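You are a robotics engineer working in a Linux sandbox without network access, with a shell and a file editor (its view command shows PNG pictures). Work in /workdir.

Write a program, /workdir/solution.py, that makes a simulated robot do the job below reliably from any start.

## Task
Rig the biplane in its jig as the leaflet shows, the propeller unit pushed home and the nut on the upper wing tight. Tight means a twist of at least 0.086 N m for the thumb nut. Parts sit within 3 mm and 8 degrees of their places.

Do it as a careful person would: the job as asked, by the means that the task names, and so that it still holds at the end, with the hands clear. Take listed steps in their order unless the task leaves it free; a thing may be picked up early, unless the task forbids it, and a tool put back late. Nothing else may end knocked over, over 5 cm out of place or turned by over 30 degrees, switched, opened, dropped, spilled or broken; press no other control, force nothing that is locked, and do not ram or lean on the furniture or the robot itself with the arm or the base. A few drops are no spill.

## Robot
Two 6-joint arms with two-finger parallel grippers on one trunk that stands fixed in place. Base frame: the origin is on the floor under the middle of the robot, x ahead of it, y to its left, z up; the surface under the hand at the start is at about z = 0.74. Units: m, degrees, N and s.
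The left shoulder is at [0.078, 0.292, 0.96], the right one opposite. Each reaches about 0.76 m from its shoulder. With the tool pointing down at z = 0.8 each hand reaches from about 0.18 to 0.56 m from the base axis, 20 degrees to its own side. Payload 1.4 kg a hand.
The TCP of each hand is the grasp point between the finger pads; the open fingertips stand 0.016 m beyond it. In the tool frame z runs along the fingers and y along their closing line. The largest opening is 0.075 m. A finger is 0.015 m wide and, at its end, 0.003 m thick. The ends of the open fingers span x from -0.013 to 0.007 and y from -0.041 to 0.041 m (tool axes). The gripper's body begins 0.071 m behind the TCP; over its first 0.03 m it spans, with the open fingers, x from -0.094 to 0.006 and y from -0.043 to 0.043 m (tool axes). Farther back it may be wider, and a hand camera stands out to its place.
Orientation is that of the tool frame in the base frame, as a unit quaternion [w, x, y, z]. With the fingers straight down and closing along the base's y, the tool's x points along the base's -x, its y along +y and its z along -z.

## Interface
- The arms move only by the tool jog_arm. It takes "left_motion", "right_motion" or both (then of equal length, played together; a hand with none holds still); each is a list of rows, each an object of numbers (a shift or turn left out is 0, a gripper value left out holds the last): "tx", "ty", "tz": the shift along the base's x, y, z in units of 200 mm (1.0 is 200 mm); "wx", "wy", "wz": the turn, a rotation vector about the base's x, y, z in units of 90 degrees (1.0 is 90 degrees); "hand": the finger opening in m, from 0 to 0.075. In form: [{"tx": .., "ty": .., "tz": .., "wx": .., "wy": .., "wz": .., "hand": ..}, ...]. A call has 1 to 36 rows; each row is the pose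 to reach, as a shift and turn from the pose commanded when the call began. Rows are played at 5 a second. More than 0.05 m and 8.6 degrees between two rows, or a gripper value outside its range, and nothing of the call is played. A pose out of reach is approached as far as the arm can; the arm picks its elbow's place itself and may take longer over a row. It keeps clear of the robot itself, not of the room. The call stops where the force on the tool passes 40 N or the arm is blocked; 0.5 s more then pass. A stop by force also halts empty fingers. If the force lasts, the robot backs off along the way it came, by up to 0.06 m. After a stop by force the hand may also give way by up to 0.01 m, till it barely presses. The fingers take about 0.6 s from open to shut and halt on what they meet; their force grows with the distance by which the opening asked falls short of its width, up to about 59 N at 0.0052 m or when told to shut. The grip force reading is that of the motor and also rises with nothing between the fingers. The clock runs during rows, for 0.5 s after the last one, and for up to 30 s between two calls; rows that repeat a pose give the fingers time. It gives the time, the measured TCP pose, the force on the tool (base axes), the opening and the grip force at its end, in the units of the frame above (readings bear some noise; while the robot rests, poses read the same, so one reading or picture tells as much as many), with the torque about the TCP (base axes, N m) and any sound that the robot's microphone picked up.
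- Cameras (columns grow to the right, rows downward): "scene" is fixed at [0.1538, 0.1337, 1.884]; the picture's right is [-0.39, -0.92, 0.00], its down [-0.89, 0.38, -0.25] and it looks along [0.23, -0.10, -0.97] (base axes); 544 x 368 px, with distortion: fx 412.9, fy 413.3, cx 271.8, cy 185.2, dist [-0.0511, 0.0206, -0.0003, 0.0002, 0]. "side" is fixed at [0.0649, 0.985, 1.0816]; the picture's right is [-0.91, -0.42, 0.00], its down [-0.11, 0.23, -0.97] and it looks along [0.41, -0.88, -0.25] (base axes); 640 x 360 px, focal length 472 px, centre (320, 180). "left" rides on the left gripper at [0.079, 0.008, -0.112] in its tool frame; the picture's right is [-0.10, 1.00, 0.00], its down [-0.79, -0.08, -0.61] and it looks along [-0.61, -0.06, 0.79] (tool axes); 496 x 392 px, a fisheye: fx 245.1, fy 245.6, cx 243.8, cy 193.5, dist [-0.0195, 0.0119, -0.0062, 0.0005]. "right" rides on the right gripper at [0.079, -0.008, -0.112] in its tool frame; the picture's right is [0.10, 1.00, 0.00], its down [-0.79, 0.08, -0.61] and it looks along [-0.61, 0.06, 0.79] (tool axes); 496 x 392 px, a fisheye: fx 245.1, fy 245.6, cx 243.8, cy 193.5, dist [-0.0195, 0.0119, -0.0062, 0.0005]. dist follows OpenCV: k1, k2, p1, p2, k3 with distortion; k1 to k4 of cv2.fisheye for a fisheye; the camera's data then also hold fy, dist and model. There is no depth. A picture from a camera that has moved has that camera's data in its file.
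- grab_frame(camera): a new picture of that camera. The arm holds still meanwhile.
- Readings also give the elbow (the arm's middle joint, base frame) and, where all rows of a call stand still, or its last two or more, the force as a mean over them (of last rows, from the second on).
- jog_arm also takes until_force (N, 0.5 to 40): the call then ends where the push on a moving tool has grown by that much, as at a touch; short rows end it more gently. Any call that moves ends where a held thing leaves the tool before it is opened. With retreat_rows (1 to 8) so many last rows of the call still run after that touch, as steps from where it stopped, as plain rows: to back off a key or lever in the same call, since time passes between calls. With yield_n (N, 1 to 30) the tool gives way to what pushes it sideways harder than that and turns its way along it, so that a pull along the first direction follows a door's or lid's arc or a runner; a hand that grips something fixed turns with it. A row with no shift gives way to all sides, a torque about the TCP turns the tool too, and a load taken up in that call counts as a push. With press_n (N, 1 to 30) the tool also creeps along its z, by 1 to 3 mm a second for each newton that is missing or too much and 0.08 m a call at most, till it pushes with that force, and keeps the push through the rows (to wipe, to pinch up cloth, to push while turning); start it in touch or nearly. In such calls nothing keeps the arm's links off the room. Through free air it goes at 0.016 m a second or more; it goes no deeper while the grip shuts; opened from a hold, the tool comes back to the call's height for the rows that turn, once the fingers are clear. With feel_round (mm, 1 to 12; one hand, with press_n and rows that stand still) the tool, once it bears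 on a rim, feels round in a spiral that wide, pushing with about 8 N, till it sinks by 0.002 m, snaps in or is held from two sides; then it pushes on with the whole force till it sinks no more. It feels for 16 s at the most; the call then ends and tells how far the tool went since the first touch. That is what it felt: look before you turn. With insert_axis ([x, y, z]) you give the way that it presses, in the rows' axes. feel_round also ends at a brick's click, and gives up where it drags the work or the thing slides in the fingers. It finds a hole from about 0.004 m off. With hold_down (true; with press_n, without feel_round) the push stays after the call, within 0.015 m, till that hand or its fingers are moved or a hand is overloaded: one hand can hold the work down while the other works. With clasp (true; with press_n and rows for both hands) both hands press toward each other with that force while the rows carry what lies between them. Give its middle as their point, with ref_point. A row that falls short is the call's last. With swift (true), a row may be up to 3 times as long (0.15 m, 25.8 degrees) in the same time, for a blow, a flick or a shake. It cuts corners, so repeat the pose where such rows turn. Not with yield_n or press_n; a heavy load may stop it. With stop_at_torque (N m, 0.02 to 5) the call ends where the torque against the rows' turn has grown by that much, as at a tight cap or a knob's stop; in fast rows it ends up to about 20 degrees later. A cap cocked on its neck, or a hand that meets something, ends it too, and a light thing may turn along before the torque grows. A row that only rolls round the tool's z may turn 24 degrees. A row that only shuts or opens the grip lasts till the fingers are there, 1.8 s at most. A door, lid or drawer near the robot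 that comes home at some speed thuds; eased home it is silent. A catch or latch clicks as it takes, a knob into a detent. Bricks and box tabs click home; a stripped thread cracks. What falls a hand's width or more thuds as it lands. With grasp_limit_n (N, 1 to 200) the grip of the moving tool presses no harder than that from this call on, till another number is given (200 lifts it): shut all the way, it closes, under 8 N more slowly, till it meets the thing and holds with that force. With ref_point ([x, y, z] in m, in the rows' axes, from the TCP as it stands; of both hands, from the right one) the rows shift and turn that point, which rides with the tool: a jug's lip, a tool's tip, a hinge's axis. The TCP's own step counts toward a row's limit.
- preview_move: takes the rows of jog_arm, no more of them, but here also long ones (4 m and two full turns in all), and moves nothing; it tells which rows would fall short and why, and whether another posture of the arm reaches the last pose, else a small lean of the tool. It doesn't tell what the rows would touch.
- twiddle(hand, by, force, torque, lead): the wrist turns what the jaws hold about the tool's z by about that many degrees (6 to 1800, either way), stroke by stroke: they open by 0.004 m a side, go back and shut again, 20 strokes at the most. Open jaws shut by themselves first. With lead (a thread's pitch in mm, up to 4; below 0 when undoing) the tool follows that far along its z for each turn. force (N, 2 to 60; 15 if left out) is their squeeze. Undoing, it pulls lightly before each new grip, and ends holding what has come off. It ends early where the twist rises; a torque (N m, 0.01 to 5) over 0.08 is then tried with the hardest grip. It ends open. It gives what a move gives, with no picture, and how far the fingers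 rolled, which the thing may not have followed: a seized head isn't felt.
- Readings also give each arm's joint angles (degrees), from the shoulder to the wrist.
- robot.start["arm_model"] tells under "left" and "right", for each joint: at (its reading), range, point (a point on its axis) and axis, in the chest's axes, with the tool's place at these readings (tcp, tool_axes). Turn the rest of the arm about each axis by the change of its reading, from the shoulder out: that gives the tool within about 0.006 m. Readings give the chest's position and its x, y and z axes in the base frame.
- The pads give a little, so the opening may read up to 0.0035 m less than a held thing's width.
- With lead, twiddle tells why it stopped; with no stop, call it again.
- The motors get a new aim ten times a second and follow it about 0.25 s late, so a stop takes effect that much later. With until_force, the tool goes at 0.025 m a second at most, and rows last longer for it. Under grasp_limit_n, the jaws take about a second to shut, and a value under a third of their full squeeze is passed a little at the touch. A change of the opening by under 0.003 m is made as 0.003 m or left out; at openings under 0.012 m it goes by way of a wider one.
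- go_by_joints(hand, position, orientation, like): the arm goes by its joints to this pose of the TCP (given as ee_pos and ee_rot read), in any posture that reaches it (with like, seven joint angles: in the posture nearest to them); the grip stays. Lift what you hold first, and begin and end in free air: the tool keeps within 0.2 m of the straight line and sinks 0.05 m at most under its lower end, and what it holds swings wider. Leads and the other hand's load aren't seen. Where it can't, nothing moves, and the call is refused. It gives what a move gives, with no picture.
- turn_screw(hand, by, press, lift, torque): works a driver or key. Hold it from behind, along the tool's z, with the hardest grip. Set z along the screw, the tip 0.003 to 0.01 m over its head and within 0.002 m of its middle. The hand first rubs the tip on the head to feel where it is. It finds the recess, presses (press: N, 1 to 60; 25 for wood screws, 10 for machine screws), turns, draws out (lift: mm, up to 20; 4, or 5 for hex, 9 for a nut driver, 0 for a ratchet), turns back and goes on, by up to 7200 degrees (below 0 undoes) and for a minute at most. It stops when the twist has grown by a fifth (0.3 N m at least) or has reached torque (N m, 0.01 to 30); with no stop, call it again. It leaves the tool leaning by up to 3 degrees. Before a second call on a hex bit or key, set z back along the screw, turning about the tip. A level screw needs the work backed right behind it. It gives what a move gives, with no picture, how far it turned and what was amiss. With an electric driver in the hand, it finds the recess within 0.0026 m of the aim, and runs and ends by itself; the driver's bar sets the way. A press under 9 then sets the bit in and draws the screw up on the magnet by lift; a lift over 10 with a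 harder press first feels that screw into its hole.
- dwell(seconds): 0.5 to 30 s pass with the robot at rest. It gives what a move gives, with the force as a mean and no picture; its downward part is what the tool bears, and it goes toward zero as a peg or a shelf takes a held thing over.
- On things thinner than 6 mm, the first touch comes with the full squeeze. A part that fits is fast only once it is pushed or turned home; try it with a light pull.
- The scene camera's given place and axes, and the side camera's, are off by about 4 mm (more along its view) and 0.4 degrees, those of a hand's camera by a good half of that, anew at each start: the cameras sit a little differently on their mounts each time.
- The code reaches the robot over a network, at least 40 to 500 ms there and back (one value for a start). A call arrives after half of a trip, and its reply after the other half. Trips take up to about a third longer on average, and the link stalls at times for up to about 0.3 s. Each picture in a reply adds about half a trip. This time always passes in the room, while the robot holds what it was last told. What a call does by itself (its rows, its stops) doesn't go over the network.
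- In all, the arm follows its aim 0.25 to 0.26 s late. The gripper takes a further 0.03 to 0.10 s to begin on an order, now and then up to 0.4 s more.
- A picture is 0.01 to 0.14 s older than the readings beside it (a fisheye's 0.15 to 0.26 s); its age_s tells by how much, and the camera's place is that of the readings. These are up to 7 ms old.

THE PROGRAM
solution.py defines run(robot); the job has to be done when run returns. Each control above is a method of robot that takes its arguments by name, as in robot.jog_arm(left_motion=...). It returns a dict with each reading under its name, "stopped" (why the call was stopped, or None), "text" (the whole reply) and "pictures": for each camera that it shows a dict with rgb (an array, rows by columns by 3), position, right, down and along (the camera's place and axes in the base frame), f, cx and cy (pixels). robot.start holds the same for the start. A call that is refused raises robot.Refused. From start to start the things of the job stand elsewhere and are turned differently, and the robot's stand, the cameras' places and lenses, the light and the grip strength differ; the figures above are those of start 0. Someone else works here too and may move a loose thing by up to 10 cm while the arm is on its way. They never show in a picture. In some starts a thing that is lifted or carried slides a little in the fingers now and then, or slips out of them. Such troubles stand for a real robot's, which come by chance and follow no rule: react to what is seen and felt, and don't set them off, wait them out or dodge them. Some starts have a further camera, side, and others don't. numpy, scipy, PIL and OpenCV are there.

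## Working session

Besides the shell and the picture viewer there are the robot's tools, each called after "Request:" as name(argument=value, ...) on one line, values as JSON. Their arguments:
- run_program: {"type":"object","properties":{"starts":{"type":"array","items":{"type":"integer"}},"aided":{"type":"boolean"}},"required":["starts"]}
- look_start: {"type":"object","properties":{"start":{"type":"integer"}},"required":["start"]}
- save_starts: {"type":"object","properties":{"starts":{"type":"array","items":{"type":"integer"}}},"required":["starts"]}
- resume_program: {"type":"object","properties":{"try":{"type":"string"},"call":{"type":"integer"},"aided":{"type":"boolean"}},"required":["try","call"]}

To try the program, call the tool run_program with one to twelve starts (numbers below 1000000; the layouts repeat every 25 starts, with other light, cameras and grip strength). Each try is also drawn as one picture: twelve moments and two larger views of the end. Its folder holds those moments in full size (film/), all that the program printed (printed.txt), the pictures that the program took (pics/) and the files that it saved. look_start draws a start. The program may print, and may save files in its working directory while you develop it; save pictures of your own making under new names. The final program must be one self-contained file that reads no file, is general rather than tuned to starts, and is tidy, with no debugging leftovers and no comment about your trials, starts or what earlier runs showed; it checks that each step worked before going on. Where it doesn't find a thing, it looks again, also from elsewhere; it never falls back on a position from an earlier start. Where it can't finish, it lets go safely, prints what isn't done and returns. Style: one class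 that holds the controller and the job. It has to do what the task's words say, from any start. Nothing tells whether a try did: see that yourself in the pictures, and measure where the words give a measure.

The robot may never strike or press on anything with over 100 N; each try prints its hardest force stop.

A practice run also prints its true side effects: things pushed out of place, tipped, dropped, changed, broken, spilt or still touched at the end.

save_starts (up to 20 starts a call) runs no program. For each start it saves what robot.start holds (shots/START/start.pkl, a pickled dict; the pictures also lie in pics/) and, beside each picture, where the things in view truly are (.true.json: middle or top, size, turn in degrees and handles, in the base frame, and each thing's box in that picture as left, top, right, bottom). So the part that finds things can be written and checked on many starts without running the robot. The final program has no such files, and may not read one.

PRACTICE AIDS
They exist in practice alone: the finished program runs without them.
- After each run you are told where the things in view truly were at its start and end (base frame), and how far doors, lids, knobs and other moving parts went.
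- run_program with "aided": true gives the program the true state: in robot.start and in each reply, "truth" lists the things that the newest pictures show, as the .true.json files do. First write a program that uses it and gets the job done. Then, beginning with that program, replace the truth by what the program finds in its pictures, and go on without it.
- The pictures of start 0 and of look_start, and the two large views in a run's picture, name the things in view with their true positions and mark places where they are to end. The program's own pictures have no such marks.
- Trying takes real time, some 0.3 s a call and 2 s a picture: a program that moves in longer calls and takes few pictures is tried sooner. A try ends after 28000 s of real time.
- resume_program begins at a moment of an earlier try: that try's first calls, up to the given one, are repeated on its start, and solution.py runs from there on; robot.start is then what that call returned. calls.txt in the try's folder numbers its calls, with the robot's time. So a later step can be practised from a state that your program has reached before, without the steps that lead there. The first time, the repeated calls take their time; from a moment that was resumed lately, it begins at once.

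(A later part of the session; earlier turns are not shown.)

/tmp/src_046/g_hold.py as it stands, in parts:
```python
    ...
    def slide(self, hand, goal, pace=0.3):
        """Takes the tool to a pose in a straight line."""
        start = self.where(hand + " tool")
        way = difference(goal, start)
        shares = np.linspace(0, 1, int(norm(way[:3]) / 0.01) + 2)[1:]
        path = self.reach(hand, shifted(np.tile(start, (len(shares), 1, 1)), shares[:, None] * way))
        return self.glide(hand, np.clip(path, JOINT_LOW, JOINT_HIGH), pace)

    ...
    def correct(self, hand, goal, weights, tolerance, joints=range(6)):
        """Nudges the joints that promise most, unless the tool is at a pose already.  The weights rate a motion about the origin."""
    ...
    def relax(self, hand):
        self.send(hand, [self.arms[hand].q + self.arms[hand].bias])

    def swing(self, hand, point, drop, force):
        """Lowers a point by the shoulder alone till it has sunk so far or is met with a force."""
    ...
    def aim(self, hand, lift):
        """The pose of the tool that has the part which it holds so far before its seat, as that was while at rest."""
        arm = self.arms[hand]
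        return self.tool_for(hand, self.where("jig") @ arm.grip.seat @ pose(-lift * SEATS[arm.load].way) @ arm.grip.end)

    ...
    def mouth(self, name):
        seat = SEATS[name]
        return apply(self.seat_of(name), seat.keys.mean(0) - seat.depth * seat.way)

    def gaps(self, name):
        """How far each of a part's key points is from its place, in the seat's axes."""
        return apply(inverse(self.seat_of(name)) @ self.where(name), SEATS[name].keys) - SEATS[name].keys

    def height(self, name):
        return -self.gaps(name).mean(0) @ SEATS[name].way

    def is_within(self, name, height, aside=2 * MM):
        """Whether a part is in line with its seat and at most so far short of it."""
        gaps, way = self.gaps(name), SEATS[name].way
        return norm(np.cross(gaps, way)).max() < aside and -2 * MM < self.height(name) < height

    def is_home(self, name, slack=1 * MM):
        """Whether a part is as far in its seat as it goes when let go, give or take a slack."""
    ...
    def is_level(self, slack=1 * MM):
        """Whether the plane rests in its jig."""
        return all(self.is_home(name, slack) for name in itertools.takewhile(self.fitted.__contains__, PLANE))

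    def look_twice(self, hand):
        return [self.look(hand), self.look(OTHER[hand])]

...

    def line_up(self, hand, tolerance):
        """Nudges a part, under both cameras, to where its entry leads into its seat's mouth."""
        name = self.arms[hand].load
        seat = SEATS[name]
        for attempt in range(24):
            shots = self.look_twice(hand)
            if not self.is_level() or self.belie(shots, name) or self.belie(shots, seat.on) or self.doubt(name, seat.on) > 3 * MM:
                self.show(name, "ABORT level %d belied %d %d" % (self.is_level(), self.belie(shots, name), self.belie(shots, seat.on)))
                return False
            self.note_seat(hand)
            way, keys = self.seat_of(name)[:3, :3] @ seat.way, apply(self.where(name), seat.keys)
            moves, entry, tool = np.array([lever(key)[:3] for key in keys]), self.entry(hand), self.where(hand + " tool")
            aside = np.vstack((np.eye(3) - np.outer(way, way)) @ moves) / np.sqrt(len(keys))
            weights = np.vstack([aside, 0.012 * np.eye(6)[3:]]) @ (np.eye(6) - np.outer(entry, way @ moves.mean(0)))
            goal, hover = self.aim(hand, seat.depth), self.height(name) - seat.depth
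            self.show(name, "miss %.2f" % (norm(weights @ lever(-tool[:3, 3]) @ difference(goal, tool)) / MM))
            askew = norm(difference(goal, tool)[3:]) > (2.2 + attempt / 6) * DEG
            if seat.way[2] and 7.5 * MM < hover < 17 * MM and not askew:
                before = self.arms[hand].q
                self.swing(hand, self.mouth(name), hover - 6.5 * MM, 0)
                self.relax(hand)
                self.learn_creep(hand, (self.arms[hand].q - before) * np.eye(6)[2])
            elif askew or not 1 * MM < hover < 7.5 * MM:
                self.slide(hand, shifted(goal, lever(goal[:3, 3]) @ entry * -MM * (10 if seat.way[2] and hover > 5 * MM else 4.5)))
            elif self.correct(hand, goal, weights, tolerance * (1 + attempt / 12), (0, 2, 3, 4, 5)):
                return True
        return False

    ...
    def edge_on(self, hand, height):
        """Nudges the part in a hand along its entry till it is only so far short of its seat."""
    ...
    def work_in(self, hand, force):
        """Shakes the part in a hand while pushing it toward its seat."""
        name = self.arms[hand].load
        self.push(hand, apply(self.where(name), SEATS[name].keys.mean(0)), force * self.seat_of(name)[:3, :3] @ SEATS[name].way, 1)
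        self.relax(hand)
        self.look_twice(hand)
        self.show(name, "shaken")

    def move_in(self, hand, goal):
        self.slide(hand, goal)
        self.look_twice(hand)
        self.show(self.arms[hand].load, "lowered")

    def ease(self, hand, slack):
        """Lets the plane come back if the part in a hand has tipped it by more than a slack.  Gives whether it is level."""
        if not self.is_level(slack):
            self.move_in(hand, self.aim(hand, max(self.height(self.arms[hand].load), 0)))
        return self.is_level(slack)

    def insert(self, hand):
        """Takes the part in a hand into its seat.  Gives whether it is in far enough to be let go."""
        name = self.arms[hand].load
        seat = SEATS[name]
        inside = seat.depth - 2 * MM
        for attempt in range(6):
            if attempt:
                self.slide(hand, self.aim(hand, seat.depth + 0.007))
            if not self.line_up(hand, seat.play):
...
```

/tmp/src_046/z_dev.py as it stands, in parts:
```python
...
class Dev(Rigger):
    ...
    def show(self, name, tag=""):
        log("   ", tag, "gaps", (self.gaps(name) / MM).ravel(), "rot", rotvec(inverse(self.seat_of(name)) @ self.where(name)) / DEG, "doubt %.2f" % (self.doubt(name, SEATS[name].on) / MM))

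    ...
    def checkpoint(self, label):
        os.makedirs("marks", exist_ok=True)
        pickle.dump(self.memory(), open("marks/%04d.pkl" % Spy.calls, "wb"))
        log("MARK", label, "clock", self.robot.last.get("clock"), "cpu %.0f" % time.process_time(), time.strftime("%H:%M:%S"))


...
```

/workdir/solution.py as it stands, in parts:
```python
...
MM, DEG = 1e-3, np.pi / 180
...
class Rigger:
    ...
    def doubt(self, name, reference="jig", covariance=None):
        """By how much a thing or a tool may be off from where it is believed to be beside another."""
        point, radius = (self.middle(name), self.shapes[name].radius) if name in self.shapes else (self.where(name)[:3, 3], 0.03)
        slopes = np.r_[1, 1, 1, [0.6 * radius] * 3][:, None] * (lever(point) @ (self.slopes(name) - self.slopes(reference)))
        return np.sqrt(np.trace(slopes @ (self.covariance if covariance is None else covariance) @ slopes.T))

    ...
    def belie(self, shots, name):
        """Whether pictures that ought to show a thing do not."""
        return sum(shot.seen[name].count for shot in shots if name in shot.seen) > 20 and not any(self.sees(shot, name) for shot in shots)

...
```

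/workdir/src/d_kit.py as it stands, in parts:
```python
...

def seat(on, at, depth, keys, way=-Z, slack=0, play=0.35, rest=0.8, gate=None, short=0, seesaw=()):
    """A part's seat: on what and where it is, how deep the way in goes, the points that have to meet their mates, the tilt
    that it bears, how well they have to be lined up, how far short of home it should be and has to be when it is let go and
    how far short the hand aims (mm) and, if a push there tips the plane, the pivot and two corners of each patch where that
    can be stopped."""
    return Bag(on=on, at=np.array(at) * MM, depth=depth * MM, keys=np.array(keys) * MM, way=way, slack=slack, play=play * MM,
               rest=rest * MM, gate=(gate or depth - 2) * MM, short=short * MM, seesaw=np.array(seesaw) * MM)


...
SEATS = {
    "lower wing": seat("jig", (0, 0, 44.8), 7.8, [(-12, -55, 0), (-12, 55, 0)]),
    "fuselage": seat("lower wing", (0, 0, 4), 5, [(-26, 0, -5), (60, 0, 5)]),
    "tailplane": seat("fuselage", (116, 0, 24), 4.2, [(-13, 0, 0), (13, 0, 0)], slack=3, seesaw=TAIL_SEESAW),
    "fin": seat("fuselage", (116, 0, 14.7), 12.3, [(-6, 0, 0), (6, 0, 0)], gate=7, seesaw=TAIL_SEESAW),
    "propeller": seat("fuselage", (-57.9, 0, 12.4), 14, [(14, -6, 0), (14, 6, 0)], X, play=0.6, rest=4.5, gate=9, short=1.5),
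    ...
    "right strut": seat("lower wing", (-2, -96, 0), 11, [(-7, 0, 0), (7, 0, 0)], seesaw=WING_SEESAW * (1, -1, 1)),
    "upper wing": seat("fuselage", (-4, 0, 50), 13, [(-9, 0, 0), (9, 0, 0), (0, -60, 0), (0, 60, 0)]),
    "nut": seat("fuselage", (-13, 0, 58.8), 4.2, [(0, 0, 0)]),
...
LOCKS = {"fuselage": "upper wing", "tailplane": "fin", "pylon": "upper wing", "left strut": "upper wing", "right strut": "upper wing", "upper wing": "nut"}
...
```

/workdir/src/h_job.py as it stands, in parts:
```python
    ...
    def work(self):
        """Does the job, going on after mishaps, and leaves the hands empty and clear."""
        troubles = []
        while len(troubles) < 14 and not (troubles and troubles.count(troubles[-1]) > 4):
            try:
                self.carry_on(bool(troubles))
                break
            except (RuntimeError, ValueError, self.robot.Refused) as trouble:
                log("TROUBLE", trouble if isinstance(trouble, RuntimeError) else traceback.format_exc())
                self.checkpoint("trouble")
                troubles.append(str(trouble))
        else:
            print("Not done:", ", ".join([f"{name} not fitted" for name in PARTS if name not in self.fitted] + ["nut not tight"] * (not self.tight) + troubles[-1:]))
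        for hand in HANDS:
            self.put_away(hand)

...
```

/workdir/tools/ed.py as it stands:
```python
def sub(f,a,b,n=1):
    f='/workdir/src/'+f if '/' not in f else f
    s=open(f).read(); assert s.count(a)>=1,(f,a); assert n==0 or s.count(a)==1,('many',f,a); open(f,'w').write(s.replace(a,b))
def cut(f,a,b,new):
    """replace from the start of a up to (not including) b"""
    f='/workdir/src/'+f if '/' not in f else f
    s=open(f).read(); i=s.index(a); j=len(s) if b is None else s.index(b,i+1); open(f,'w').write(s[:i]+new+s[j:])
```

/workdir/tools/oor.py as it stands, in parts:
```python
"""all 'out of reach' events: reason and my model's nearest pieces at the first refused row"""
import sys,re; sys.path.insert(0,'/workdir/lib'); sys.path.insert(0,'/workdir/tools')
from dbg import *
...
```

```bash
cd /workdir; cat > /tmp/e1.py <<'EOF'
import sys; sys.path.insert(0,'/workdir/tools')
from ed import sub, cut
sub('g_hold.py','''    def line_up(self, hand, tolerance):
        """Nudges a part, under both cameras, to where its entry leads into its seat's mouth."""''','''    def line_up(self, hand, depth):
        """Nudges a part, under both cameras, to where its entry leads into a mouth that lies so far before its seat."""''')
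sub('g_hold.py','''            if not self.is_level() or self.belie(shots, name) or self.belie(shots, seat.on) or self.doubt(name, seat.on) > 3 * MM:
                self.show(name, "ABORT level %d belied %d %d" % (self.is_level(), self.belie(shots, name), self.belie(shots, seat.on)))''','''            upset = not self.is_level() or any(LOCKS.get(other) == name and not self.is_home(other, 1.5 * MM) for other in self.fitted)
            if upset or self.belie(shots, name) or self.belie(shots, seat.on) or self.doubt(name, seat.on) > 3 * MM:
                self.show(name, "ABORT level %d upset %d belied %d %d" % (self.is_level(), upset, self.belie(shots, name), self.belie(shots, seat.on)))''')
sub('g_hold.py','goal, hover = self.aim(hand, seat.depth), self.height(name) - seat.depth','goal, hover = self.aim(hand, depth), self.height(name) - depth')
sub('g_hold.py','(2.2 + attempt / 6) * DEG','(2.2 + attempt / 2.5) * DEG')
sub('g_hold.py','self.correct(hand, goal, weights, tolerance * (1 + attempt / 12), (0, 2, 3, 4, 5))','self.correct(hand, goal, weights, seat.play * (1 + attempt / 12), (0, 2, 3, 4, 5))')
cut('g_hold.py','    def insert(self, hand):',None,'''    def enter(self, hand, depth):
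        """Takes the part in a hand through a mouth that lies so far before its seat.  Gives whether it went in."""
        name, inside = self.arms[hand].load, depth - 2 * MM
        if not self.line_up(hand, depth):
            return False
        if SEATS[name].way[2]:
            self.swing(hand, self.mouth(name), self.height(name) - inside + 0.5 * MM, 1)
        else:
            self.edge_on(hand, inside - 1.5 * MM)
        self.relax(hand)
        self.look_twice(hand)
        self.show(name, "swung")
        if SEATS[name].way[2] and not self.is_within(name, inside):
            self.work_in(hand, 1.5)
        return self.is_within(name, inside)

    def insert(self, hand):
        """Takes the part in a hand into its seat.  Gives whether it is in far enough to be let go."""
        name = self.arms[hand].load
        seat = SEATS[name]
        for attempt in range(6):
            if attempt:
                self.slide(hand, self.aim(hand, seat.depth + 0.007))
            if self.enter(hand, seat.depth):
                break
        else:
            return False
        self.checkpoint("entered " + name)
        for force in (0, 2, 0, 3, 0, 3, 0) if seat.way[2] else (0, 0):
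            if self.is_within(name, seat.rest) or self.height(name) > seat.depth - 1 * MM or not self.ease(hand, 3.5 * MM):
                break
            if force and seat.ledge and (-self.gaps(name) @ seat.way).max() > seat.ledge - 2.5 * MM:
                self.move_in(hand, self.aim(hand, seat.ledge + 2 * MM))
                self.enter(hand, seat.ledge)
            elif force:
                self.work_in(hand, force)
            elif self.is_level():
                self.move_in(hand, self.aim(hand, seat.short - 0.7 * MM))
        self.ease(hand, 1 * MM)
        return self.is_within(name, seat.gate, 3 * MM)
''')
sub('d_kit.py','''def seat(on, at, depth, keys, way=-Z, slack=0, play=0.35, rest=0.8, gate=None, short=0, seesaw=()):
    """A part's seat: on what and where it is, how deep the way in goes, the points that have to meet their mates, the tilt
    that it bears, how well they have to be lined up, how far short of home it should be and has to be when it is let go and
    how far short the hand aims (mm) and, if a push there tips the plane, the pivot and two corners of each patch where that
    can be stopped."""
    return Bag(on=on, at=np.array(at) * MM, depth=depth * MM, keys=np.array(keys) * MM, way=way, slack=slack, play=play * MM,
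               rest=rest * MM, gate=(gate or depth - 2) * MM, short=short * MM, seesaw=np.array(seesaw) * MM)''','''def seat(on, at, depth, keys, way=-Z, slack=0, play=0.35, ledge=0, rest=0.8, gate=None, short=0, seesaw=()):
    """A part's seat (mm): on what and where it is, how deep the way in goes, the points that have to meet their mates, the tilt
    that it bears, how well they have to be lined up, where a second mouth lies, how far short of home it should be and has to
    be when it is let go, how far short the hand aims and, if a push there tips the plane, the pivot and two corners of each
    patch where that can be stopped."""
    return Bag(on=on, at=np.array(at) * MM, depth=depth * MM, keys=np.array(keys) * MM, way=way, slack=slack, play=play * MM,
               ledge=ledge * MM, rest=rest * MM, gate=(gate or depth - 2) * MM, short=short * MM, seesaw=np.array(seesaw) * MM)''')
sub('d_kit.py','[(-6, 0, 0), (6, 0, 0)], gate=7, seesaw','[(-6, 0, 0), (6, 0, 0)], ledge=9.3, gate=7, seesaw')
sub('d_kit.py','(0, -60, 0), (0, 60, 0)]),','(0, -60, 0), (0, 60, 0)], ledge=5.7, gate=2),')
sub('h_job.py','while len(troubles) < 14 and not (troubles and troubles.count(troubles[-1]) > 4):','while len(troubles) < 20 and not (troubles and troubles.count(troubles[-1]) > 6):')
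EOF
python3 /tmp/e1.py && python3 build.py && python3 -c "import ast;ast.parse(open('solution.py').read())"; cat build.py; cat src/z_dev.py | head -120
```

```text
import glob,sys,re
src=''.join(open(f).read() for f in sorted(glob.glob('/workdir/src/[a-x]_*.py')))
clean=''.join(l for l in src.splitlines(True) if not re.match(r'\s+(log|self\.show|self\.checkpoint)\(',l))
open('/workdir/lib/core.py','w').write(clean)
if len(sys.argv)>1 and sys.argv[1]=='final': open('/workdir/solution.py','w').write(clean)
else: open('/workdir/solution.py','w').write(src+open('/workdir/src/z_dev.py').read()+(open(sys.argv[1]).read() if len(sys.argv)>1 else ''))


# ======================================================= development harness
import os, pickle, time, traceback, json
np.set_printoptions(precision=2, suppress=True, linewidth=200)
SHORT = {"lower wing": "LW", "upper wing": "UW", "left strut": "LS", "right strut": "RS"}
KEEP_OUT = ("robot", "shapes", "pieces")


def log(*a):
    with open("log.txt", "a") as f:
        print("[%d]" % Spy.calls, *a, file=f)


def ypr(m):
    return Rotation.from_matrix(m[:3, :3]).as_euler("ZYX", degrees=True)


def mmdeg(v):
    return np.r_[v[:3] / MM, v[3:] / DEG]


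class Spy:
    calls = 0

    def __init__(s, robot):
        s._r, s.start, s.Refused, s.last = robot, robot.start, robot.Refused, robot.start

    def __getattr__(s, k):
        f = getattr(s._r, k)

        def call(**kw):
            Spy.calls += 1
            try:
                reply = f(**kw)
            except s.Refused as e:
                log("REFUSED", k, str(e)[:300])
                raise
            if k != "grab_frame":
                s.last = reply
            if "sound" in reply["text"].lower() or "heard" in reply["text"].lower():
                log("SOUND", [line for line in reply["text"].split("\n") if "sound" in line.lower() or "heard" in line.lower()])
            if reply.get("stopped") or "out of reach" in reply["text"]:
                log("STOP", k, reply["stopped"] or "out of reach")
            with open("replies.pkl", "ab") as g:
                pickle.dump((Spy.calls, k, kw, {a: b for a, b in reply.items() if a != "pictures"}), g)
            return reply
        return call


class Dev(Rigger):
    def memory(self):
        return {k: v for k, v in vars(self).items() if k not in KEEP_OUT}

    def snap(self, shot):
        os.makedirs("snaps", exist_ok=True)
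        light = Bag(**{**vars(shot), "image": shot.image.astype(np.uint8)})
        memory = {**self.memory(), "covariance": self.covariance.astype(np.float32)}
        pickle.dump((memory, light), open("snaps/%04d.pkl" % shot.call, "wb"))

    def shoot(self, camera):
        shot = super().shoot(camera)
        shot.call = Spy.calls
        self.snap(shot)
        return shot

    def look(self, camera, *a, **k):
        t = time.process_time()
        shot = super().look(camera, *a, **k)
        self.snap(shot)
        log("look", camera, "q %.2f" % (shot.quality or 0), " ".join("%s %d/%.2f" % (SHORT.get(n, n[:3]), s.count, s.fit) for n, s in shot.seen.items() if s.count > 3 and (n in PARTS or n == "jig")))
        return shot

    def search(self, shot, name, *a, **k):
        found = super().search(shot, name, *a, **k)
        log("search", name, shot.camera, found, *((self.relative(name),) if found else ()))
        self.snap(shot)
        return found

    def settle(self, hand, goal, tolerance):
        c = Spy.calls
        done = super().settle(hand, goal, tolerance)
        log("settle", hand, done, mmdeg(difference(goal, self.where(hand + " tool"))), "in %d" % (Spy.calls - c))
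        return done

    def travel(self, hand, goal, *a):
        t = time.process_time()
        done = super().travel(hand, goal, *a)
        if not done or time.process_time() - t > 3:
            log("travel", hand, done, goal / DEG, "%.1fs" % (time.process_time() - t))
        return done

    def nudge(self, hand, step):
        q = self.arms[hand].q
        super().nudge(hand, step)
        log("      nudge", step / DEG, "got", (self.arms[hand].q - q) / DEG)

    def refit(self, shot, name):
        before, place = shot.seen[name].fit, self.where(name)
        super().refit(shot, name)
        if shot.seen[name].fit != before:
            log("refit", name, "%.2f -> %.2f" % (before, shot.seen[name].fit), mmdeg(difference(self.where(name), place)))

    def show(self, name, tag=""):
        log("   ", tag, "gaps", (self.gaps(name) / MM).ravel(), "rot", rotvec(inverse(self.seat_of(name)) @ self.where(name)) / DEG, "doubt %.2f" % (self.doubt(name, SEATS[name].on) / MM))

    def plan(self, name, *a, **k):
        t = time.process_time()
        p = super().plan(name, *a, **k)
        if p is None:
            log("plan", name, "NONE")
        else:
            log("plan", name, HANDS[p.hand], p.goal, "%.1f" % p.total, "lean %.0f %.0f" % tuple(np.degrees(np.arccos(-(m @ p.tool)[2, 2])) for m in (p.start, p.end)),
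                "at", p.centre / MM, "%.1fs" % (time.process_time() - t))
        return p

    def take(self, name, carry):
        done = super().take(name, carry)
        hand = HANDS[carry.hand]
        log("take", name, done, "width %.1f" % (self.arms[hand].width / MM), "force", self.robot.last[hand + "_finger_force"],
```

```bash
cd /workdir; cat src/f_move.py
```

```text
    # ---- moving

    def terrain(self, *without, extra=()):
        """The height map of the room, the fixtures and the parts that lie still."""
        bodies = [(build(room()), pose())]
        if "bench" in self.present:
            (x0, y0, _), (x1, _, _) = self.shapes["bench"].corners.min(0) / MM, self.shapes["bench"].corners.max(0) / MM
            beyond = [box(x1 + 20, x1 + 300, -900, 900, 0, 900, "grey"), box(x0 - 100, x1, y0 - 600, y0 - 25, 0, 30, "grey"),
                      box(x1 - 190, x1, y0 - 600, y0 - 50, 0, 300, "grey")]
            bodies.append((build(beyond), self.where("bench")))
        bodies += [(self.shapes[name], self.where(name)) for name in self.present if name not in self.riders(*without, *filter(None, self.held()))]
        return height_map(bodies + list(extra))

    def skins(self, hand, frames, width, load=True):
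        """The skin points of an arm at many postures, piece by piece, the coarsest first, with their spacing."""
        for piece in sorted(self.pieces, key=lambda piece: -piece.shape.spacing):
            yield piece, frames[..., piece.link, :, :] @ pose(np.multiply.outer(piece.jaw * width / 2, Y))
        name = self.arms[hand].load
        if name and load:
            yield Bag(link=6, jaw=0, shape=self.shapes[name]), frames[..., 6, :, :] @ inverse(self.where(hand + " tool")) @ self.where(name)

    def fits(self, hand, q, terrain, margin, width=None, load=True, floor=None):
        """Which postures keep a margin from the terrain to the sides and, unless given a floor margin, below."""
        width = self.arms[hand].width if width is None else width
        good = joint_room(q) > 0
        index = np.flatnonzero(good)
        frames, alive = self.frames(hand, q[index]), np.ones(len(index), bool)
        for piece, places in self.skins(hand, frames, np.broadcast_to(width, len(q))[index], load):
            if piece.link > 1 and alive.any():
                spacing, points = piece.shape.spacing, apply(places[alive], piece.shape.skin)
                below = (margin if floor is None else floor) + 0.25 * max(spacing - 5 * MM, 0)
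                alive[alive] = (points[..., 2] - height_at(terrain, points, margin + 0.45 * spacing)).min(1) > below
        good[index] = alive
        return good

    def apart(self, hand, q, gap=0.025, other_q=None, width=None):
        """Which postures keep a gap from the other arm; a wider one from its links, as the controller wants it."""
        other, good = OTHER[hand], np.ones(len(q), bool)
        skins = list(self.skins(other, self.frames(other, other_q), np.array(self.arms[other].width)))
        trees = [cKDTree(np.vstack([apply(place, piece.shape.skin) for piece, place in skins if (piece.link < 6) == limbs])) for limbs in (0, 1)]
        for piece, places in self.skins(hand, self.frames(hand, q), np.full(len(q), self.arms[hand].width if width is None else width)):
            for limbs, tree in enumerate(trees):
                shape, need = piece.shape, gap + 0.3 * piece.shape.spacing + min(1.7 * gap, 0.035) * (limbs != (piece.link < 6))
                close = np.flatnonzero(good & (tree.query(apply(places, shape.middle))[0] < shape.radius + need))
                if len(close):
                    points = apply(places[close], shape.skin[::max(1, int((0.012 / shape.spacing)**2))])
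                    good[close] = tree.query(points, distance_upper_bound=need)[0].min(1) >= need
        return good

    def send(self, hand, targets, opening=None, **options):
        """Plays commanded joint angles as rows.  Gives whether all were played."""
        arm, tools = self.arms[hand], []
        arm.opening = arm.opening if opening is None else opening
        for target in np.clip(targets, JOINT_LOW - 2.5 * DEG, JOINT_HIGH + 2.5 * DEG):
            ends = links(arm.base, np.array([tools[-1] if tools else arm.command, target]))[:, 6]
            step = difference(*ends)
            count = int(max(norm(step[:3]) / 0.046, norm(step[3:]) / (8 * DEG))) + 1
            tools += list(np.linspace(tools[-1] if tools else arm.command, target, count + 1)[1:])
        for first in range(0, len(tools), 36):
            batch = np.array(tools[first:first + 36])
            origin, rows = links(arm.base, arm.command)[6], []
            for tool in links(arm.base, batch)[:, 6]:
                row = difference(tool, origin) / six(200, 90)
                rows.append(dict(zip(("tx", "ty", "tz", "wx", "wy", "wz"), map(float, row)), hand=float(arm.opening)))
            reply = self.robot.jog_arm(**{hand + "_motion": rows}, **options)
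            self.note(reply)
            arm.command = batch[-1]
            halted = reply["stopped"] or "out of reach" in reply["text"]
            if halted:
                self.resume(hand, arm.q)
            self.check_loads()
            if halted:
                return False
        return True

    def check_loads(self):
        """Notices when jaws have lost their part, and expects that to lie below them."""
        for arm in self.arms.values():
            if arm.load and arm.width < 0.6 * arm.grip.width:
                name, place = arm.load, pose(-self.clearance(arm.load) * Z) @ self.where(arm.load)
                arm.load = None
                self.put(name, place, six(3, 7))
                self.unsure.add(name)
                raise RuntimeError(f"the {name} slipped out of the fingers")

    def clearance(self, name):
        """How far a part in a hand is above what lies below it."""
        points = apply(self.where(name), self.shapes[name].skin)
        return max((points[:, 2] - np.maximum(height_at(self.terrain(), points), TABLE)).min(), 0)

    def resume(self, hand, q):
        """Goes to a posture by an absolute order, so that the commanded pose is known again."""
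        arm = self.arms[hand]
        tool = links(arm.base, q)[6]
        like = np.insert(q / DEG * JOINT_SIGNS[hand] + [0, 0, 90, 0, 90, 0], 2, 0)
        turn = np.roll(Rotation.from_matrix(tool[:3, :3]).as_quat(), 1)
        try:
            self.note(self.robot.go_by_joints(hand=hand, position=tool[:3, 3].tolist(), orientation=turn.tolist(), like=like.tolist()))
            arm.command = q
        except self.robot.Refused:
            arm.command = arm.q

    def glide(self, hand, path, pace=1.0, learn=True):
        """Goes through postures, leading each joint by its friction, and comes to rest without a push left."""
        arm = self.arms[hand]
        path = np.vstack([arm.q, path])
        tools = links(arm.base, path)[:, 6]
        lengths = [max(norm(step[:3]) / 0.036, norm(step[3:]) / (6 * DEG), np.abs(b - a).max() / (6 * DEG))
                   for step, a, b in zip(map(difference, tools[1:], tools[:-1]), path[:-1], path[1:])]
        marks = np.r_[0, np.cumsum(lengths) + 1e-9 * np.arange(1, len(path))]
        count = int(1.35 * marks[-1] / pace) + 2
        times = np.linspace(0, 1, count + 1)
        times = marks[-1] * (times - 0.3 * np.sin(2 * np.pi * times) / np.pi)
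        goals = np.stack([np.interp(times, marks, joint) for joint in path.T], 1)
        ahead = np.clip(np.diff(goals, axis=0) / np.diff(times)[:, None] * min(marks[-1], 1) / (0.3 * DEG), -1, 1)
        bias, band = self.friction(hand, goals[1:])
        rows = goals[1:] + bias + ahead * band
        done = self.send(hand, list(rows) + [rows[-1]] * 2 + [path[-1] + bias[-1]])
        if done and learn:
            self.learn_friction(hand, path[-1], ahead[-1] * (np.abs(path[-1] - path[-2]) > 1 * DEG))
        return done

    def learn_friction(self, hand, goal, ways):
        """Corrects the leads by how far the joints that ran these ways fell short of a goal."""
        arm = self.arms[hand]
        short = np.clip(goal - arm.q, -1 * DEG, 1 * DEG) * (np.abs(ways) > 0.99)
        arm.friction = np.clip(arm.friction + 0.12 * np.array([short, short * ways]), *FRICTION_RANGE)

    def learn_creep(self, hand, creep):
        """Shifts the middles of the dead bands against the creep of joints that were to stay still."""
        arm = self.arms[hand]
        arm.friction[0] -= 0.7 * np.clip(creep - np.clip(creep, -0.15 * DEG, 0.15 * DEG), -0.5 * DEG, 0.5 * DEG)
        arm.friction = np.clip(arm.friction, *FRICTION_RANGE)
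        arm.bias, arm.band = self.friction(hand, arm.q)

    def route_is_free(self, hand, path, terrain, margin, care):
        """Whether a path of postures is free, with a margin that narrows toward its two ends, the more with less care."""
        q = np.vstack([np.linspace(a, b, int(np.abs(b - a).max() / (1.2 * DEG)) + 2) for a, b in zip(path[:-1], path[1:])])
        tools = self.frames(hand, q)[:, 6]
        ends = np.min([norm(tools[:, :3, 3] - end[:3, 3]) + 0.05 * norm(rotvec(tools @ inverse(end))) for end in tools[[0, -1]]], 0)
        zones = np.digitize(ends, (0.008 / care, 0.022, 0.036, 0.052))
        margins = {4: (margin, 0.02), 3: (0.008, 0.016), 2: (0.005, 0.012), 1: (0.002, 0.012 * care)}
        return (all(self.fits(hand, q[zones == zone], terrain, side * care).all() for zone, (side, _) in margins.items())
                and all(self.apart(hand, q[zones == zone][::2], gap * care).all() for zone, (_, gap) in margins.items()))

    def set_jaws(self, hand, opening):
        """Opens or shuts empty jaws, after drawing back to where they have room.  Gives whether that could be done."""
        arm, tool, terrain = self.arms[hand], self.where(hand + " tool"), self.terrain()
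        if abs(opening - arm.opening) < 1 * MM:
            return True
        widths = np.linspace(arm.width, opening, 8)
        for up, back in ((0, 0), (0.02, 0.01), (0, 0.04), (0.05, 0.02), (0.03, 0.08), (0.1, 0.03)):
            q = np.tile(self.reach(hand, pose(up * Z) @ tool @ pose(-back * Z)), (8, 1))
            if self.fits(hand, q, terrain, 6 * MM, widths).all() and self.apart(hand, q, 0.012, width=widths).all():
                if up + back == 0 or self.travel(hand, q[0]):
                    return self.send(hand, [arm.command] * 3, opening)
        return self.park(hand) and self.send(hand, [arm.command] * 3, opening)

    def travel(self, hand, goal, opening=None):
        """Goes to a posture by a free way, with the jaws set first if an opening is given.  Gives whether it got there."""
        if opening is not None and not self.set_jaws(hand, opening):
            return False
        terrain = self.terrain()
        start, margin = self.arms[hand].q, 0.012 + min(2 * self.doubt(hand + " tool"), 0.03)
        back, home = np.array([0, -1, 0.2, 0.8, 0, 0]), PARKED * [np.sign(self.arms[hand].base[1, 3]), 1, 1, 1, 1, 1]
        for care, attempt in itertools.product((1, 0.5), range(70)):
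            vias = []
            if attempt:
                wild = min(attempt / 30, 1.5) * (attempt > 4)
                for end in (start, goal):
                    via = end + back * DEG * (5 * attempt if attempt <= 4 else self.rng.uniform(4, 30)) + self.rng.normal(size=6) * 8 * DEG * wild
                    vias.append(np.clip(via, JOINT_LOW + 0.02, JOINT_HIGH - 0.02))
                if attempt > 20 and attempt % 2:
                    vias.insert(1, np.r_[np.mean(vias, 0)[0], home[1:4], np.mean(vias, 0)[4:]] + self.rng.normal(size=6) * 8 * DEG)
            if self.route_is_free(hand, [start] + vias + [goal], terrain, margin, care):
                return self.glide(hand, vias + [goal])
        return False

    def park(self, hand):
        home = PARKED * [np.sign(self.arms[hand].base[1, 3]), 1, 1, 1, 1, 1]
        return norm(self.arms[hand].q - home) < 0.1 or self.travel(hand, home)

    def clear(self, hand):
        """Gets the other arm out of a hand's way, if need be after this one."""
        return self.park(OTHER[hand]) or self.park(hand) and self.park(OTHER[hand])

    def viewpoints(self, hand, target, names, reference="jig", distances=(0.13, 0.22)):
        """Free postures for a hand's camera to look at a point, those first that would tell most about some things."""
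        unknown = [] if "fuselage" in self.present else [(build([box(-150, 330, -460, 300, 0, 100, "grey")]), self.where("bench"))]
        n, arm, terrain = 2500, self.arms[hand], self.terrain(extra=unknown)
        offset = target - arm.base[:3, 3]
        turns = (turned(Z, np.arctan2(offset[1], offset[0])) @ turned(Y, self.rng.uniform(10, 120, n) * DEG)
                 @ turned(Z, self.rng.uniform(-70, 70, n) * DEG) @ turned(X, self.rng.uniform(-115, 115, n) * DEG) @ FLANGE)
        rays = unit(np.c_[self.rng.uniform(-0.45, 0.45, n), self.rng.uniform(-0.65, -0.15, n), np.ones(n)])
        local = apply(self.nodes[hand].anchor, rays * self.rng.uniform(*distances, n)[:, None])
        turns[:, :3, 3] = target - (turns[:, :3, :3] @ local[..., None])[..., 0]
        q = self.reach(hand, turns)
        q = q[joint_room(q) > 4 * DEG][:900]
        q = q[self.fits(hand, q, terrain, 0.014 + min(2 * self.doubt(hand + " tool"), 0.03))][:150]
        q = q[self.apart(hand, q, 0.04)][:30]
        return q[np.argsort(self.doubts_from(hand, q, target, names, reference) * (1 + 0.04 * norm(q - arm.q)))]

    def doubts_from(self, hand, postures, target, names, reference):
        """The doubt about some things near a point that would be left after a look from each posture."""
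        nearby = [name for name in self.present if name in names + [reference]
                  or name not in ("bench", "leaflet") and norm(self.middle(name) - target) < 0.2]
        arm, doubts = self.arms[hand], []
        here, state, covariance = arm.q, self.state, self.covariance
        for posture in postures:
            self.state, self.covariance, arm.q = state.copy(), covariance.copy(), here
            self.assume(hand, posture)
            learnt = self.forecast(hand, nearby)
            doubts.append(sum(self.doubt(name, reference, learnt) for name in names))
        self.state, self.covariance, arm.q = state, covariance, here
        return np.array(doubts)

    def forecast(self, camera, names):
        """The covariance that a picture of these things would leave."""
        edges = self.edges_of(camera, names, 10)
        if not len(edges.depth):
            return self.covariance
        rows = self.edge_rows(camera, edges)[2]
        weighted = rows.T * np.minimum(edges.contrast / 0.5, 1)**2 / self.edge_noise(camera, edges)
        return np.linalg.solve(np.eye(len(self.state)) + self.covariance @ weighted @ rows, self.covariance)

    def view(self, hand, target, names, **options):
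        """Brings a hand's camera to a good place for a look at a point.  Gives whether it got there."""
        if self.arms[hand].load is None:
            self.set_jaws(hand, OPEN)
        return any(self.travel(hand, q) for q in self.viewpoints(hand, target, names, **options)[:4])
```

```bash
cd /workdir; cat > tools/lint.py <<'EOF'
import ast,sys,builtins,symtable,re
f=sys.argv[1]; src=open(f).read(); tree=ast.parse(src)
top=symtable.symtable(src,f,'exec')
defined={s.get_name() for s in top.get_symbols() if s.is_assigned() or s.is_imported() or s.is_namespace()}|set(dir(builtins))
used=set()
def walk(t):
    for s in t.get_symbols():
        if s.is_referenced() and (s.is_global() or t is top):
            used.add(s.get_name())
            if s.get_name() not in defined: print('UNDEFINED',s.get_name(),'in',t.get_name())
        if t is not top and t.get_type()=='function' and s.is_local() and not s.is_referenced() and s.get_name() not in('_','self','.0') and not any(s.get_name() in [x.get_name() for x in c.get_symbols()] for c in t.get_children()):
            print('unused local',s.get_name(),'in',t.get_name())
    for c in t.get_children(): walk(c)
walk(top)
print('unused globals',sorted(n for n in defined-set(dir(builtins))-used))
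methods={n.name:n for c in tree.body if isinstance(c,ast.ClassDef) for n in c.body if isinstance(n,ast.FunctionDef)}
attrs={n.attr for n in ast.walk(tree) if isinstance(n,ast.Attribute)}
print('unused methods',[m for m in methods if m not in attrs and not m.startswith('__')])
sets={n.attr for n in ast.walk(tree) if isinstance(n,ast.Attribute) and isinstance(n.ctx,ast.Store)}
for n in ast.walk(tree):
    if isinstance(n,ast.Attribute) and isinstance(n.value,ast.Name) and n.value.id=='self' and n.attr not in methods and n.attr not in sets: print('NO ATTR',n.attr,n.lineno)
    if isinstance(n,ast.Call) and isinstance(n.func,ast.Attribute) and isinstance(n.func.value,ast.Name) and n.func.value.id=='self' and n.func.attr in methods:
        a=methods[n.func.attr].args; static=any(getattr(d,'id','')=='staticmethod' for d in methods[n.func.attr].decorator_list)
        most=len(a.args)-(not static); least=most-len(a.defaults)
        if not any(isinstance(x,ast.Starred) for x in n.args) and not a.vararg and (len(n.args)>most or len(n.args)+len(n.keywords)<least): print('ARGS',n.func.attr,n.lineno)
print('classes',[c.name for c in tree.body if isinstance(c,ast.ClassDef)],'lines',src.count('\n'),'longest',max(map(len,src.split('\n'))))
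EOF
python3 tools/lint.py lib/core.py; python3 tools/lint.py solution.py | head; ls resume.txt 2>&1
```

```text
unused local outline in prism
unused local u in ring
unused local v in ring
unused local r in ring
unused local u in oblong
unused local v in oblong
unused local du in oblong
unused local dv in oblong
unused local half in propeller
unused local hub in propeller
unused local thick in propeller
unused local pitch in propeller
unused local k in finger
unused local paint in build
unused local axis in build
unused local keep in subset
unused local other in joined
unused local spacing in outline
unused local torques in friction
unused local frames in arm_bodies
unused local half in arm_bodies
unused local expected in evidence
unused local seen in evidence
unused local usual in evidence
unused local usable in evidence
unused local without in terrain
unused local skins in apart
unused local target in doubts_from
unused local count in varied
unused local order in varied
unused local grips in skins
unused local terrain in stopovers
unused local early in plan
unused globals ['from_axes', 'run']
unused methods []
classes ['Rigger'] lines 2440 longest 168
unused local outline in prism
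unused local u in ring
unused local v in ring
unused local r in ring
unused local u in oblong
unused local v in oblong
unused local du in oblong
unused local dv in oblong
unused local half in propeller
unused local hub in propeller
ls: cannot access 'resume.txt': No such file or directory
```

Request:
run_program(starts=[511,507,514,501,506,508,510,512,515,517,519,520], aided=true)

```text
start 511: the program ran to its end; ended at 1934 s after 1020 calls; force stops 0; side effects: none; picture: runs/047_start511/film.png
truly, at the start (base frame, m): lower wing middle [0.345, 0.32, 0.76], turned -90.0 degrees; upper wing middle [0.427, 0.32, 0.757], turned -90.0 degrees; tailplane middle [0.507, 0.32, 0.756], turned -90.0 degrees; fuselage middle [0.398, -0.074, 0.778], turned -97.0 degrees; wing strut middle [0.487, -0.314, 0.775], turned -90.0 degrees; wing strut middle [0.487, -0.35, 0.775], turned -90.0 degrees; wing pylon middle [0.669, -0.25, 0.751], turned 47.0 degrees; tail fin middle [0.492, -0.386, 0.77], turned -90.0 degrees; propeller unit middle [0.355, -0.345, 0.771], turned -90.0 degrees; thumb nut middle [0.486, -0.269, 0.749], turned 7.0 degrees; mailing box lid flap middle [0.25, -0.531, 0.741], turned to 0.0 degrees (shut 90.0, open 0.0); mailing box lid middle [0.25, -0.623, 0.741], turned to 0.0 degrees (shut 90.0, open 0.0); mailing box left lid wing middle [0.141, -0.621, 0.741], turned to 0.0 degrees (shut 90.0, open 0.0); mailing box right lid wing middle [0.359, -0.621, 0.741], turned to 0.0 degrees (shut 90.0, open 0.0); mailing box back wall middle [0.25, -0.72, 0.741], turned to -0.0 degrees (shut 90.0, open 0.0); mailing box left back ear middle [0.131, -0.721, 0.741], turned to 0.0 degrees (shut 90.0, open 0.0)
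truly, at the end (base frame, m): lower wing middle [0.415, 0.015, 0.79], turned -90.0 degrees; upper wing middle [0.411, 0.016, 0.841], turned -90.0 degrees; tailplane middle [0.53, 0.015, 0.814], turned -90.0 degrees; fuselage middle [0.453, 0.015, 0.802], turned -90.0 degrees; wing strut middle [0.414, 0.111, 0.815], turned -90.0 degrees; wing strut middle [0.412, -0.081, 0.815], turned -91.0 degrees; wing pylon middle [0.411, 0.016, 0.828], turned 89.0 degrees; tail fin middle [0.535, 0.015, 0.829], turned -90.0 degrees; propeller unit middle [0.346, 0.017, 0.8], turned -91.0 degrees; thumb nut middle [0.402, 0.016, 0.849], turned -123.0 degrees; mailing box lid flap middle [0.25, -0.531, 0.741], turned to 0.0 degrees (shut 90.0, open 0.0); mailing box left lid wing middle [0.141, -0.621, 0.741], turned to 0.0 degrees (shut 90.0, open 0.0); mailing box lid middle [0.25, -0.623, 0.741], turned to 0.0 degrees (shut 90.0, open 0.0); mailing box right lid wing middle [0.359, -0.621, 0.741], turned to 0.0 degrees (shut 90.0, open 0.0)
truly, parts that move: mailing box lid flap turns from 90 (shut) to 0 (open) degrees: 0 at the start, 0 to 0 on the way, 0 at the end; mailing box lid turns from 90 (shut) to 0 (open) degrees: 0 at the start, 0 to 0 on the way, 0 at the end; mailing box left lid wing turns from 90 (shut) to 0 (open) degrees: 0 at the start, 0 to 0 on the way, 0 at the end; mailing box right lid wing turns from 90 (shut) to 0 (open) degrees: 0 at the start, 0 to 0 on the way, 0 at the end; mailing box back wall turns from 90 (shut) to 0 (open) degrees: -0 at the start, -0 to -0 on the way, -0 at the end; mailing box left back ear turns from 90 (shut) to 0 (open) degrees: 0 at the start, 0 to 0 on the way, 0 at the end; mailing box right back ear turns from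 90 (shut) to 0 (open) degrees: 0 at the start, 0 to 0 on the way, 0 at the end; ceiling lamp rocker turns from -7 (shut) to 7 (open) degrees: 7 at the start, 7 to 7 on the way, 7 at the end

start 507: the program ran to its end; ended at 5710 s after 3028 calls; force stops 0; side effects: none; picture: runs/047_start507/film.png
truly, at the start (base frame, m): lower wing middle [0.345, 0.22, 0.76], turned -90.0 degrees; upper wing middle [0.427, 0.22, 0.757], turned -90.0 degrees; tailplane middle [0.507, 0.22, 0.756], turned -90.0 degrees; fuselage middle [0.476, -0.15, 0.789], turned 65.0 degrees; wing strut middle [0.487, -0.414, 0.775], turned -90.0 degrees; wing strut middle [0.487, -0.45, 0.775], turned -90.0 degrees; wing pylon middle [0.286, -0.194, 0.751], turned 170.0 degrees; tail fin middle [0.492, -0.486, 0.77], turned -90.0 degrees; propeller unit middle [0.356, -0.449, 0.771], turned -90.0 degrees; thumb nut middle [0.32, -0.317, 0.749], turned -86.0 degrees; mailing box lid flap middle [0.25, -0.631, 0.741], turned to 0.0 degrees (shut 90.0, open 0.0); mailing box lid middle [0.25, -0.723, 0.741], turned to 0.0 degrees (shut 90.0, open 0.0); mailing box left lid wing middle [0.141, -0.721, 0.741], turned to 0.0 degrees (shut 90.0, open 0.0); mailing box right lid wing middle [0.359, -0.721, 0.741], turned to 0.0 degrees (shut 90.0, open 0.0); mailing box back wall middle [0.25, -0.82, 0.741], turned to -0.0 degrees (shut 90.0, open 0.0); mailing box left back ear middle [0.131, -0.821, 0.741], turned to 0.0 degrees (shut 90.0, open 0.0)
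truly, at the end (base frame, m): lower wing middle [0.415, -0.085, 0.79], turned -90.0 degrees; upper wing middle [0.41, -0.085, 0.841], turned -90.0 degrees; tailplane middle [0.53, -0.085, 0.814], turned -91.0 degrees; fuselage middle [0.453, -0.085, 0.802], turned -90.0 degrees; wing strut middle [0.413, 0.011, 0.815], turned -90.0 degrees; wing strut middle [0.412, -0.181, 0.815], turned -90.0 degrees; wing pylon middle [0.411, -0.085, 0.828], turned 90.0 degrees; tail fin middle [0.535, -0.085, 0.829], turned -90.0 degrees; propeller unit middle [0.344, -0.083, 0.799], turned -93.0 degrees; thumb nut middle [0.402, -0.084, 0.849], turned -151.0 degrees; mailing box lid flap middle [0.25, -0.631, 0.741], turned to 0.0 degrees (shut 90.0, open 0.0); mailing box left lid wing middle [0.141, -0.721, 0.741], turned to 0.0 degrees (shut 90.0, open 0.0); mailing box lid middle [0.25, -0.723, 0.741], turned to 0.0 degrees (shut 90.0, open 0.0)
truly, parts that move: mailing box lid flap turns from 90 (shut) to 0 (open) degrees: 0 at the start, 0 to 0 on the way, 0 at the end; mailing box lid turns from 90 (shut) to 0 (open) degrees: 0 at the start, 0 to 0 on the way, 0 at the end; mailing box left lid wing turns from 90 (shut) to 0 (open) degrees: 0 at the start, 0 to 0 on the way, 0 at the end; mailing box right lid wing turns from 90 (shut) to 0 (open) degrees: 0 at the start, 0 to 0 on the way, 0 at the end; mailing box back wall turns from 90 (shut) to 0 (open) degrees: -0 at the start, -0 to -0 on the way, -0 at the end; mailing box left back ear turns from 90 (shut) to 0 (open) degrees: 0 at the start, 0 to 0 on the way, 0 at the end; mailing box right back ear turns from 90 (shut) to 0 (open) degrees: 0 at the start, 0 to 0 on the way, 0 at the end; ceiling lamp rocker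 turns from -7 (shut) to 7 (open) degrees: 7 at the start, 7 to 7 on the way, 7 at the end
Not done: nut not tight, the nut isn't tight

start 514: the program ran to its end; ended at 1453 s after 476 calls; force stops 0; side effects: none; picture: runs/047_start514/film.png
truly, at the start (base frame, m): lower wing middle [0.395, 0.27, 0.76], turned -90.0 degrees; upper wing middle [0.477, 0.27, 0.757], turned -90.0 degrees; tailplane middle [0.557, 0.27, 0.756], turned -90.0 degrees; fuselage middle [0.455, -0.122, 0.778], turned 98.0 degrees; wing strut middle [0.537, -0.364, 0.775], turned -90.0 degrees; wing strut middle [0.537, -0.4, 0.775], turned -90.0 degrees; wing pylon middle [0.721, -0.305, 0.751], turned -159.0 degrees; tail fin middle [0.542, -0.436, 0.77], turned -90.0 degrees; propeller unit middle [0.411, -0.4, 0.771], turned -90.0 degrees; thumb nut middle [0.445, -0.484, 0.749], turned 174.0 degrees; mailing box lid flap middle [0.3, -0.581, 0.741], turned to 0.0 degrees (shut 90.0, open 0.0); mailing box left lid wing middle [0.191, -0.67, 0.741], turned to 0.0 degrees (shut 90.0, open 0.0); mailing box lid middle [0.3, -0.673, 0.741], turned to 0.0 degrees (shut 90.0, open 0.0); mailing box right lid wing middle [0.409, -0.67, 0.741], turned to 0.0 degrees (shut 90.0, open 0.0); mailing box left back ear middle [0.181, -0.77, 0.741], turned to 0.0 degrees (shut 90.0, open 0.0); mailing box back wall middle [0.3, -0.77, 0.741], turned to -0.0 degrees (shut 90.0, open 0.0)
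truly, at the end (base frame, m): lower wing middle [0.465, -0.035, 0.79], turned -90.0 degrees; upper wing middle [0.477, 0.27, 0.757], turned -90.0 degrees; tailplane middle [-0.123, -0.202, 0.047], turned -81.0 degrees; fuselage middle [0.503, -0.035, 0.802], turned -89.0 degrees; wing strut middle [0.537, -0.364, 0.775], turned -90.0 degrees; wing strut middle [0.537, -0.4, 0.775], turned -90.0 degrees; wing pylon middle [0.721, -0.305, 0.751], turned -159.0 degrees; tail fin middle [0.542, -0.436, 0.77], turned -90.0 degrees; propeller unit middle [0.411, -0.4, 0.771], turned -90.0 degrees; thumb nut middle [0.445, -0.484, 0.749], turned 174.0 degrees; mailing box lid flap middle [0.3, -0.581, 0.741], turned to 0.0 degrees (shut 90.0, open 0.0); mailing box left lid wing middle [0.191, -0.67, 0.741], turned to 0.0 degrees (shut 90.0, open 0.0); mailing box lid middle [0.3, -0.673, 0.741], turned to 0.0 degrees (shut 90.0, open 0.0)
truly, parts that move: mailing box lid flap turns from 90 (shut) to 0 (open) degrees: 0 at the start, 0 to 0 on the way, 0 at the end; mailing box left lid wing turns from 90 (shut) to 0 (open) degrees: 0 at the start, 0 to 0 on the way, 0 at the end; mailing box lid turns from 90 (shut) to 0 (open) degrees: 0 at the start, 0 to 0 on the way, 0 at the end; mailing box right lid wing turns from 90 (shut) to 0 (open) degrees: 0 at the start, 0 to 0 on the way, 0 at the end; mailing box left back ear turns from 90 (shut) to 0 (open) degrees: 0 at the start, 0 to 0 on the way, 0 at the end; mailing box back wall turns from 90 (shut) to 0 (open) degrees: -0 at the start, -0 to -0 on the way, -0 at the end; mailing box right back ear turns from 90 (shut) to 0 (open) degrees: 0 at the start, 0 to 0 on the way, 0 at the end; pendant lamp rocker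 turns from -7 (shut) to 7 (open) degrees: 7 at the start, 7 to 7 on the way, 7 at the end
Not done: tailplane not fitted, fin not fitted, propeller not fitted, pylon not fitted, left strut not fitted, right strut not fitted, upper wing not fitted, nut not fitted, nut not tight, the tailplane wasn't found

start 501: the program ran to its end; ended at 2003 s after 989 calls; force stops 0; side effects: none; picture: runs/047_start501/film.png
truly, at the start (base frame, m): lower wing middle [0.345, 0.32, 0.76], turned -90.0 degrees; upper wing middle [0.427, 0.32, 0.757], turned -90.0 degrees; tailplane middle [0.507, 0.32, 0.756], turned -90.0 degrees; fuselage middle [0.453, -0.168, 0.778], turned 18.0 degrees; wing strut middle [0.487, -0.314, 0.775], turned -90.0 degrees; wing strut middle [0.487, -0.35, 0.775], turned -90.0 degrees; wing pylon middle [0.313, -0.015, 0.751], turned -170.0 degrees; tail fin middle [0.492, -0.386, 0.77], turned -90.0 degrees; propeller unit middle [0.41, -0.35, 0.756], turned -91.0 degrees; thumb nut middle [0.309, -0.103, 0.746], turned 10.0 degrees; biplane leaflet middle [0.656, -0.033, 0.885], turned -91.0 degrees
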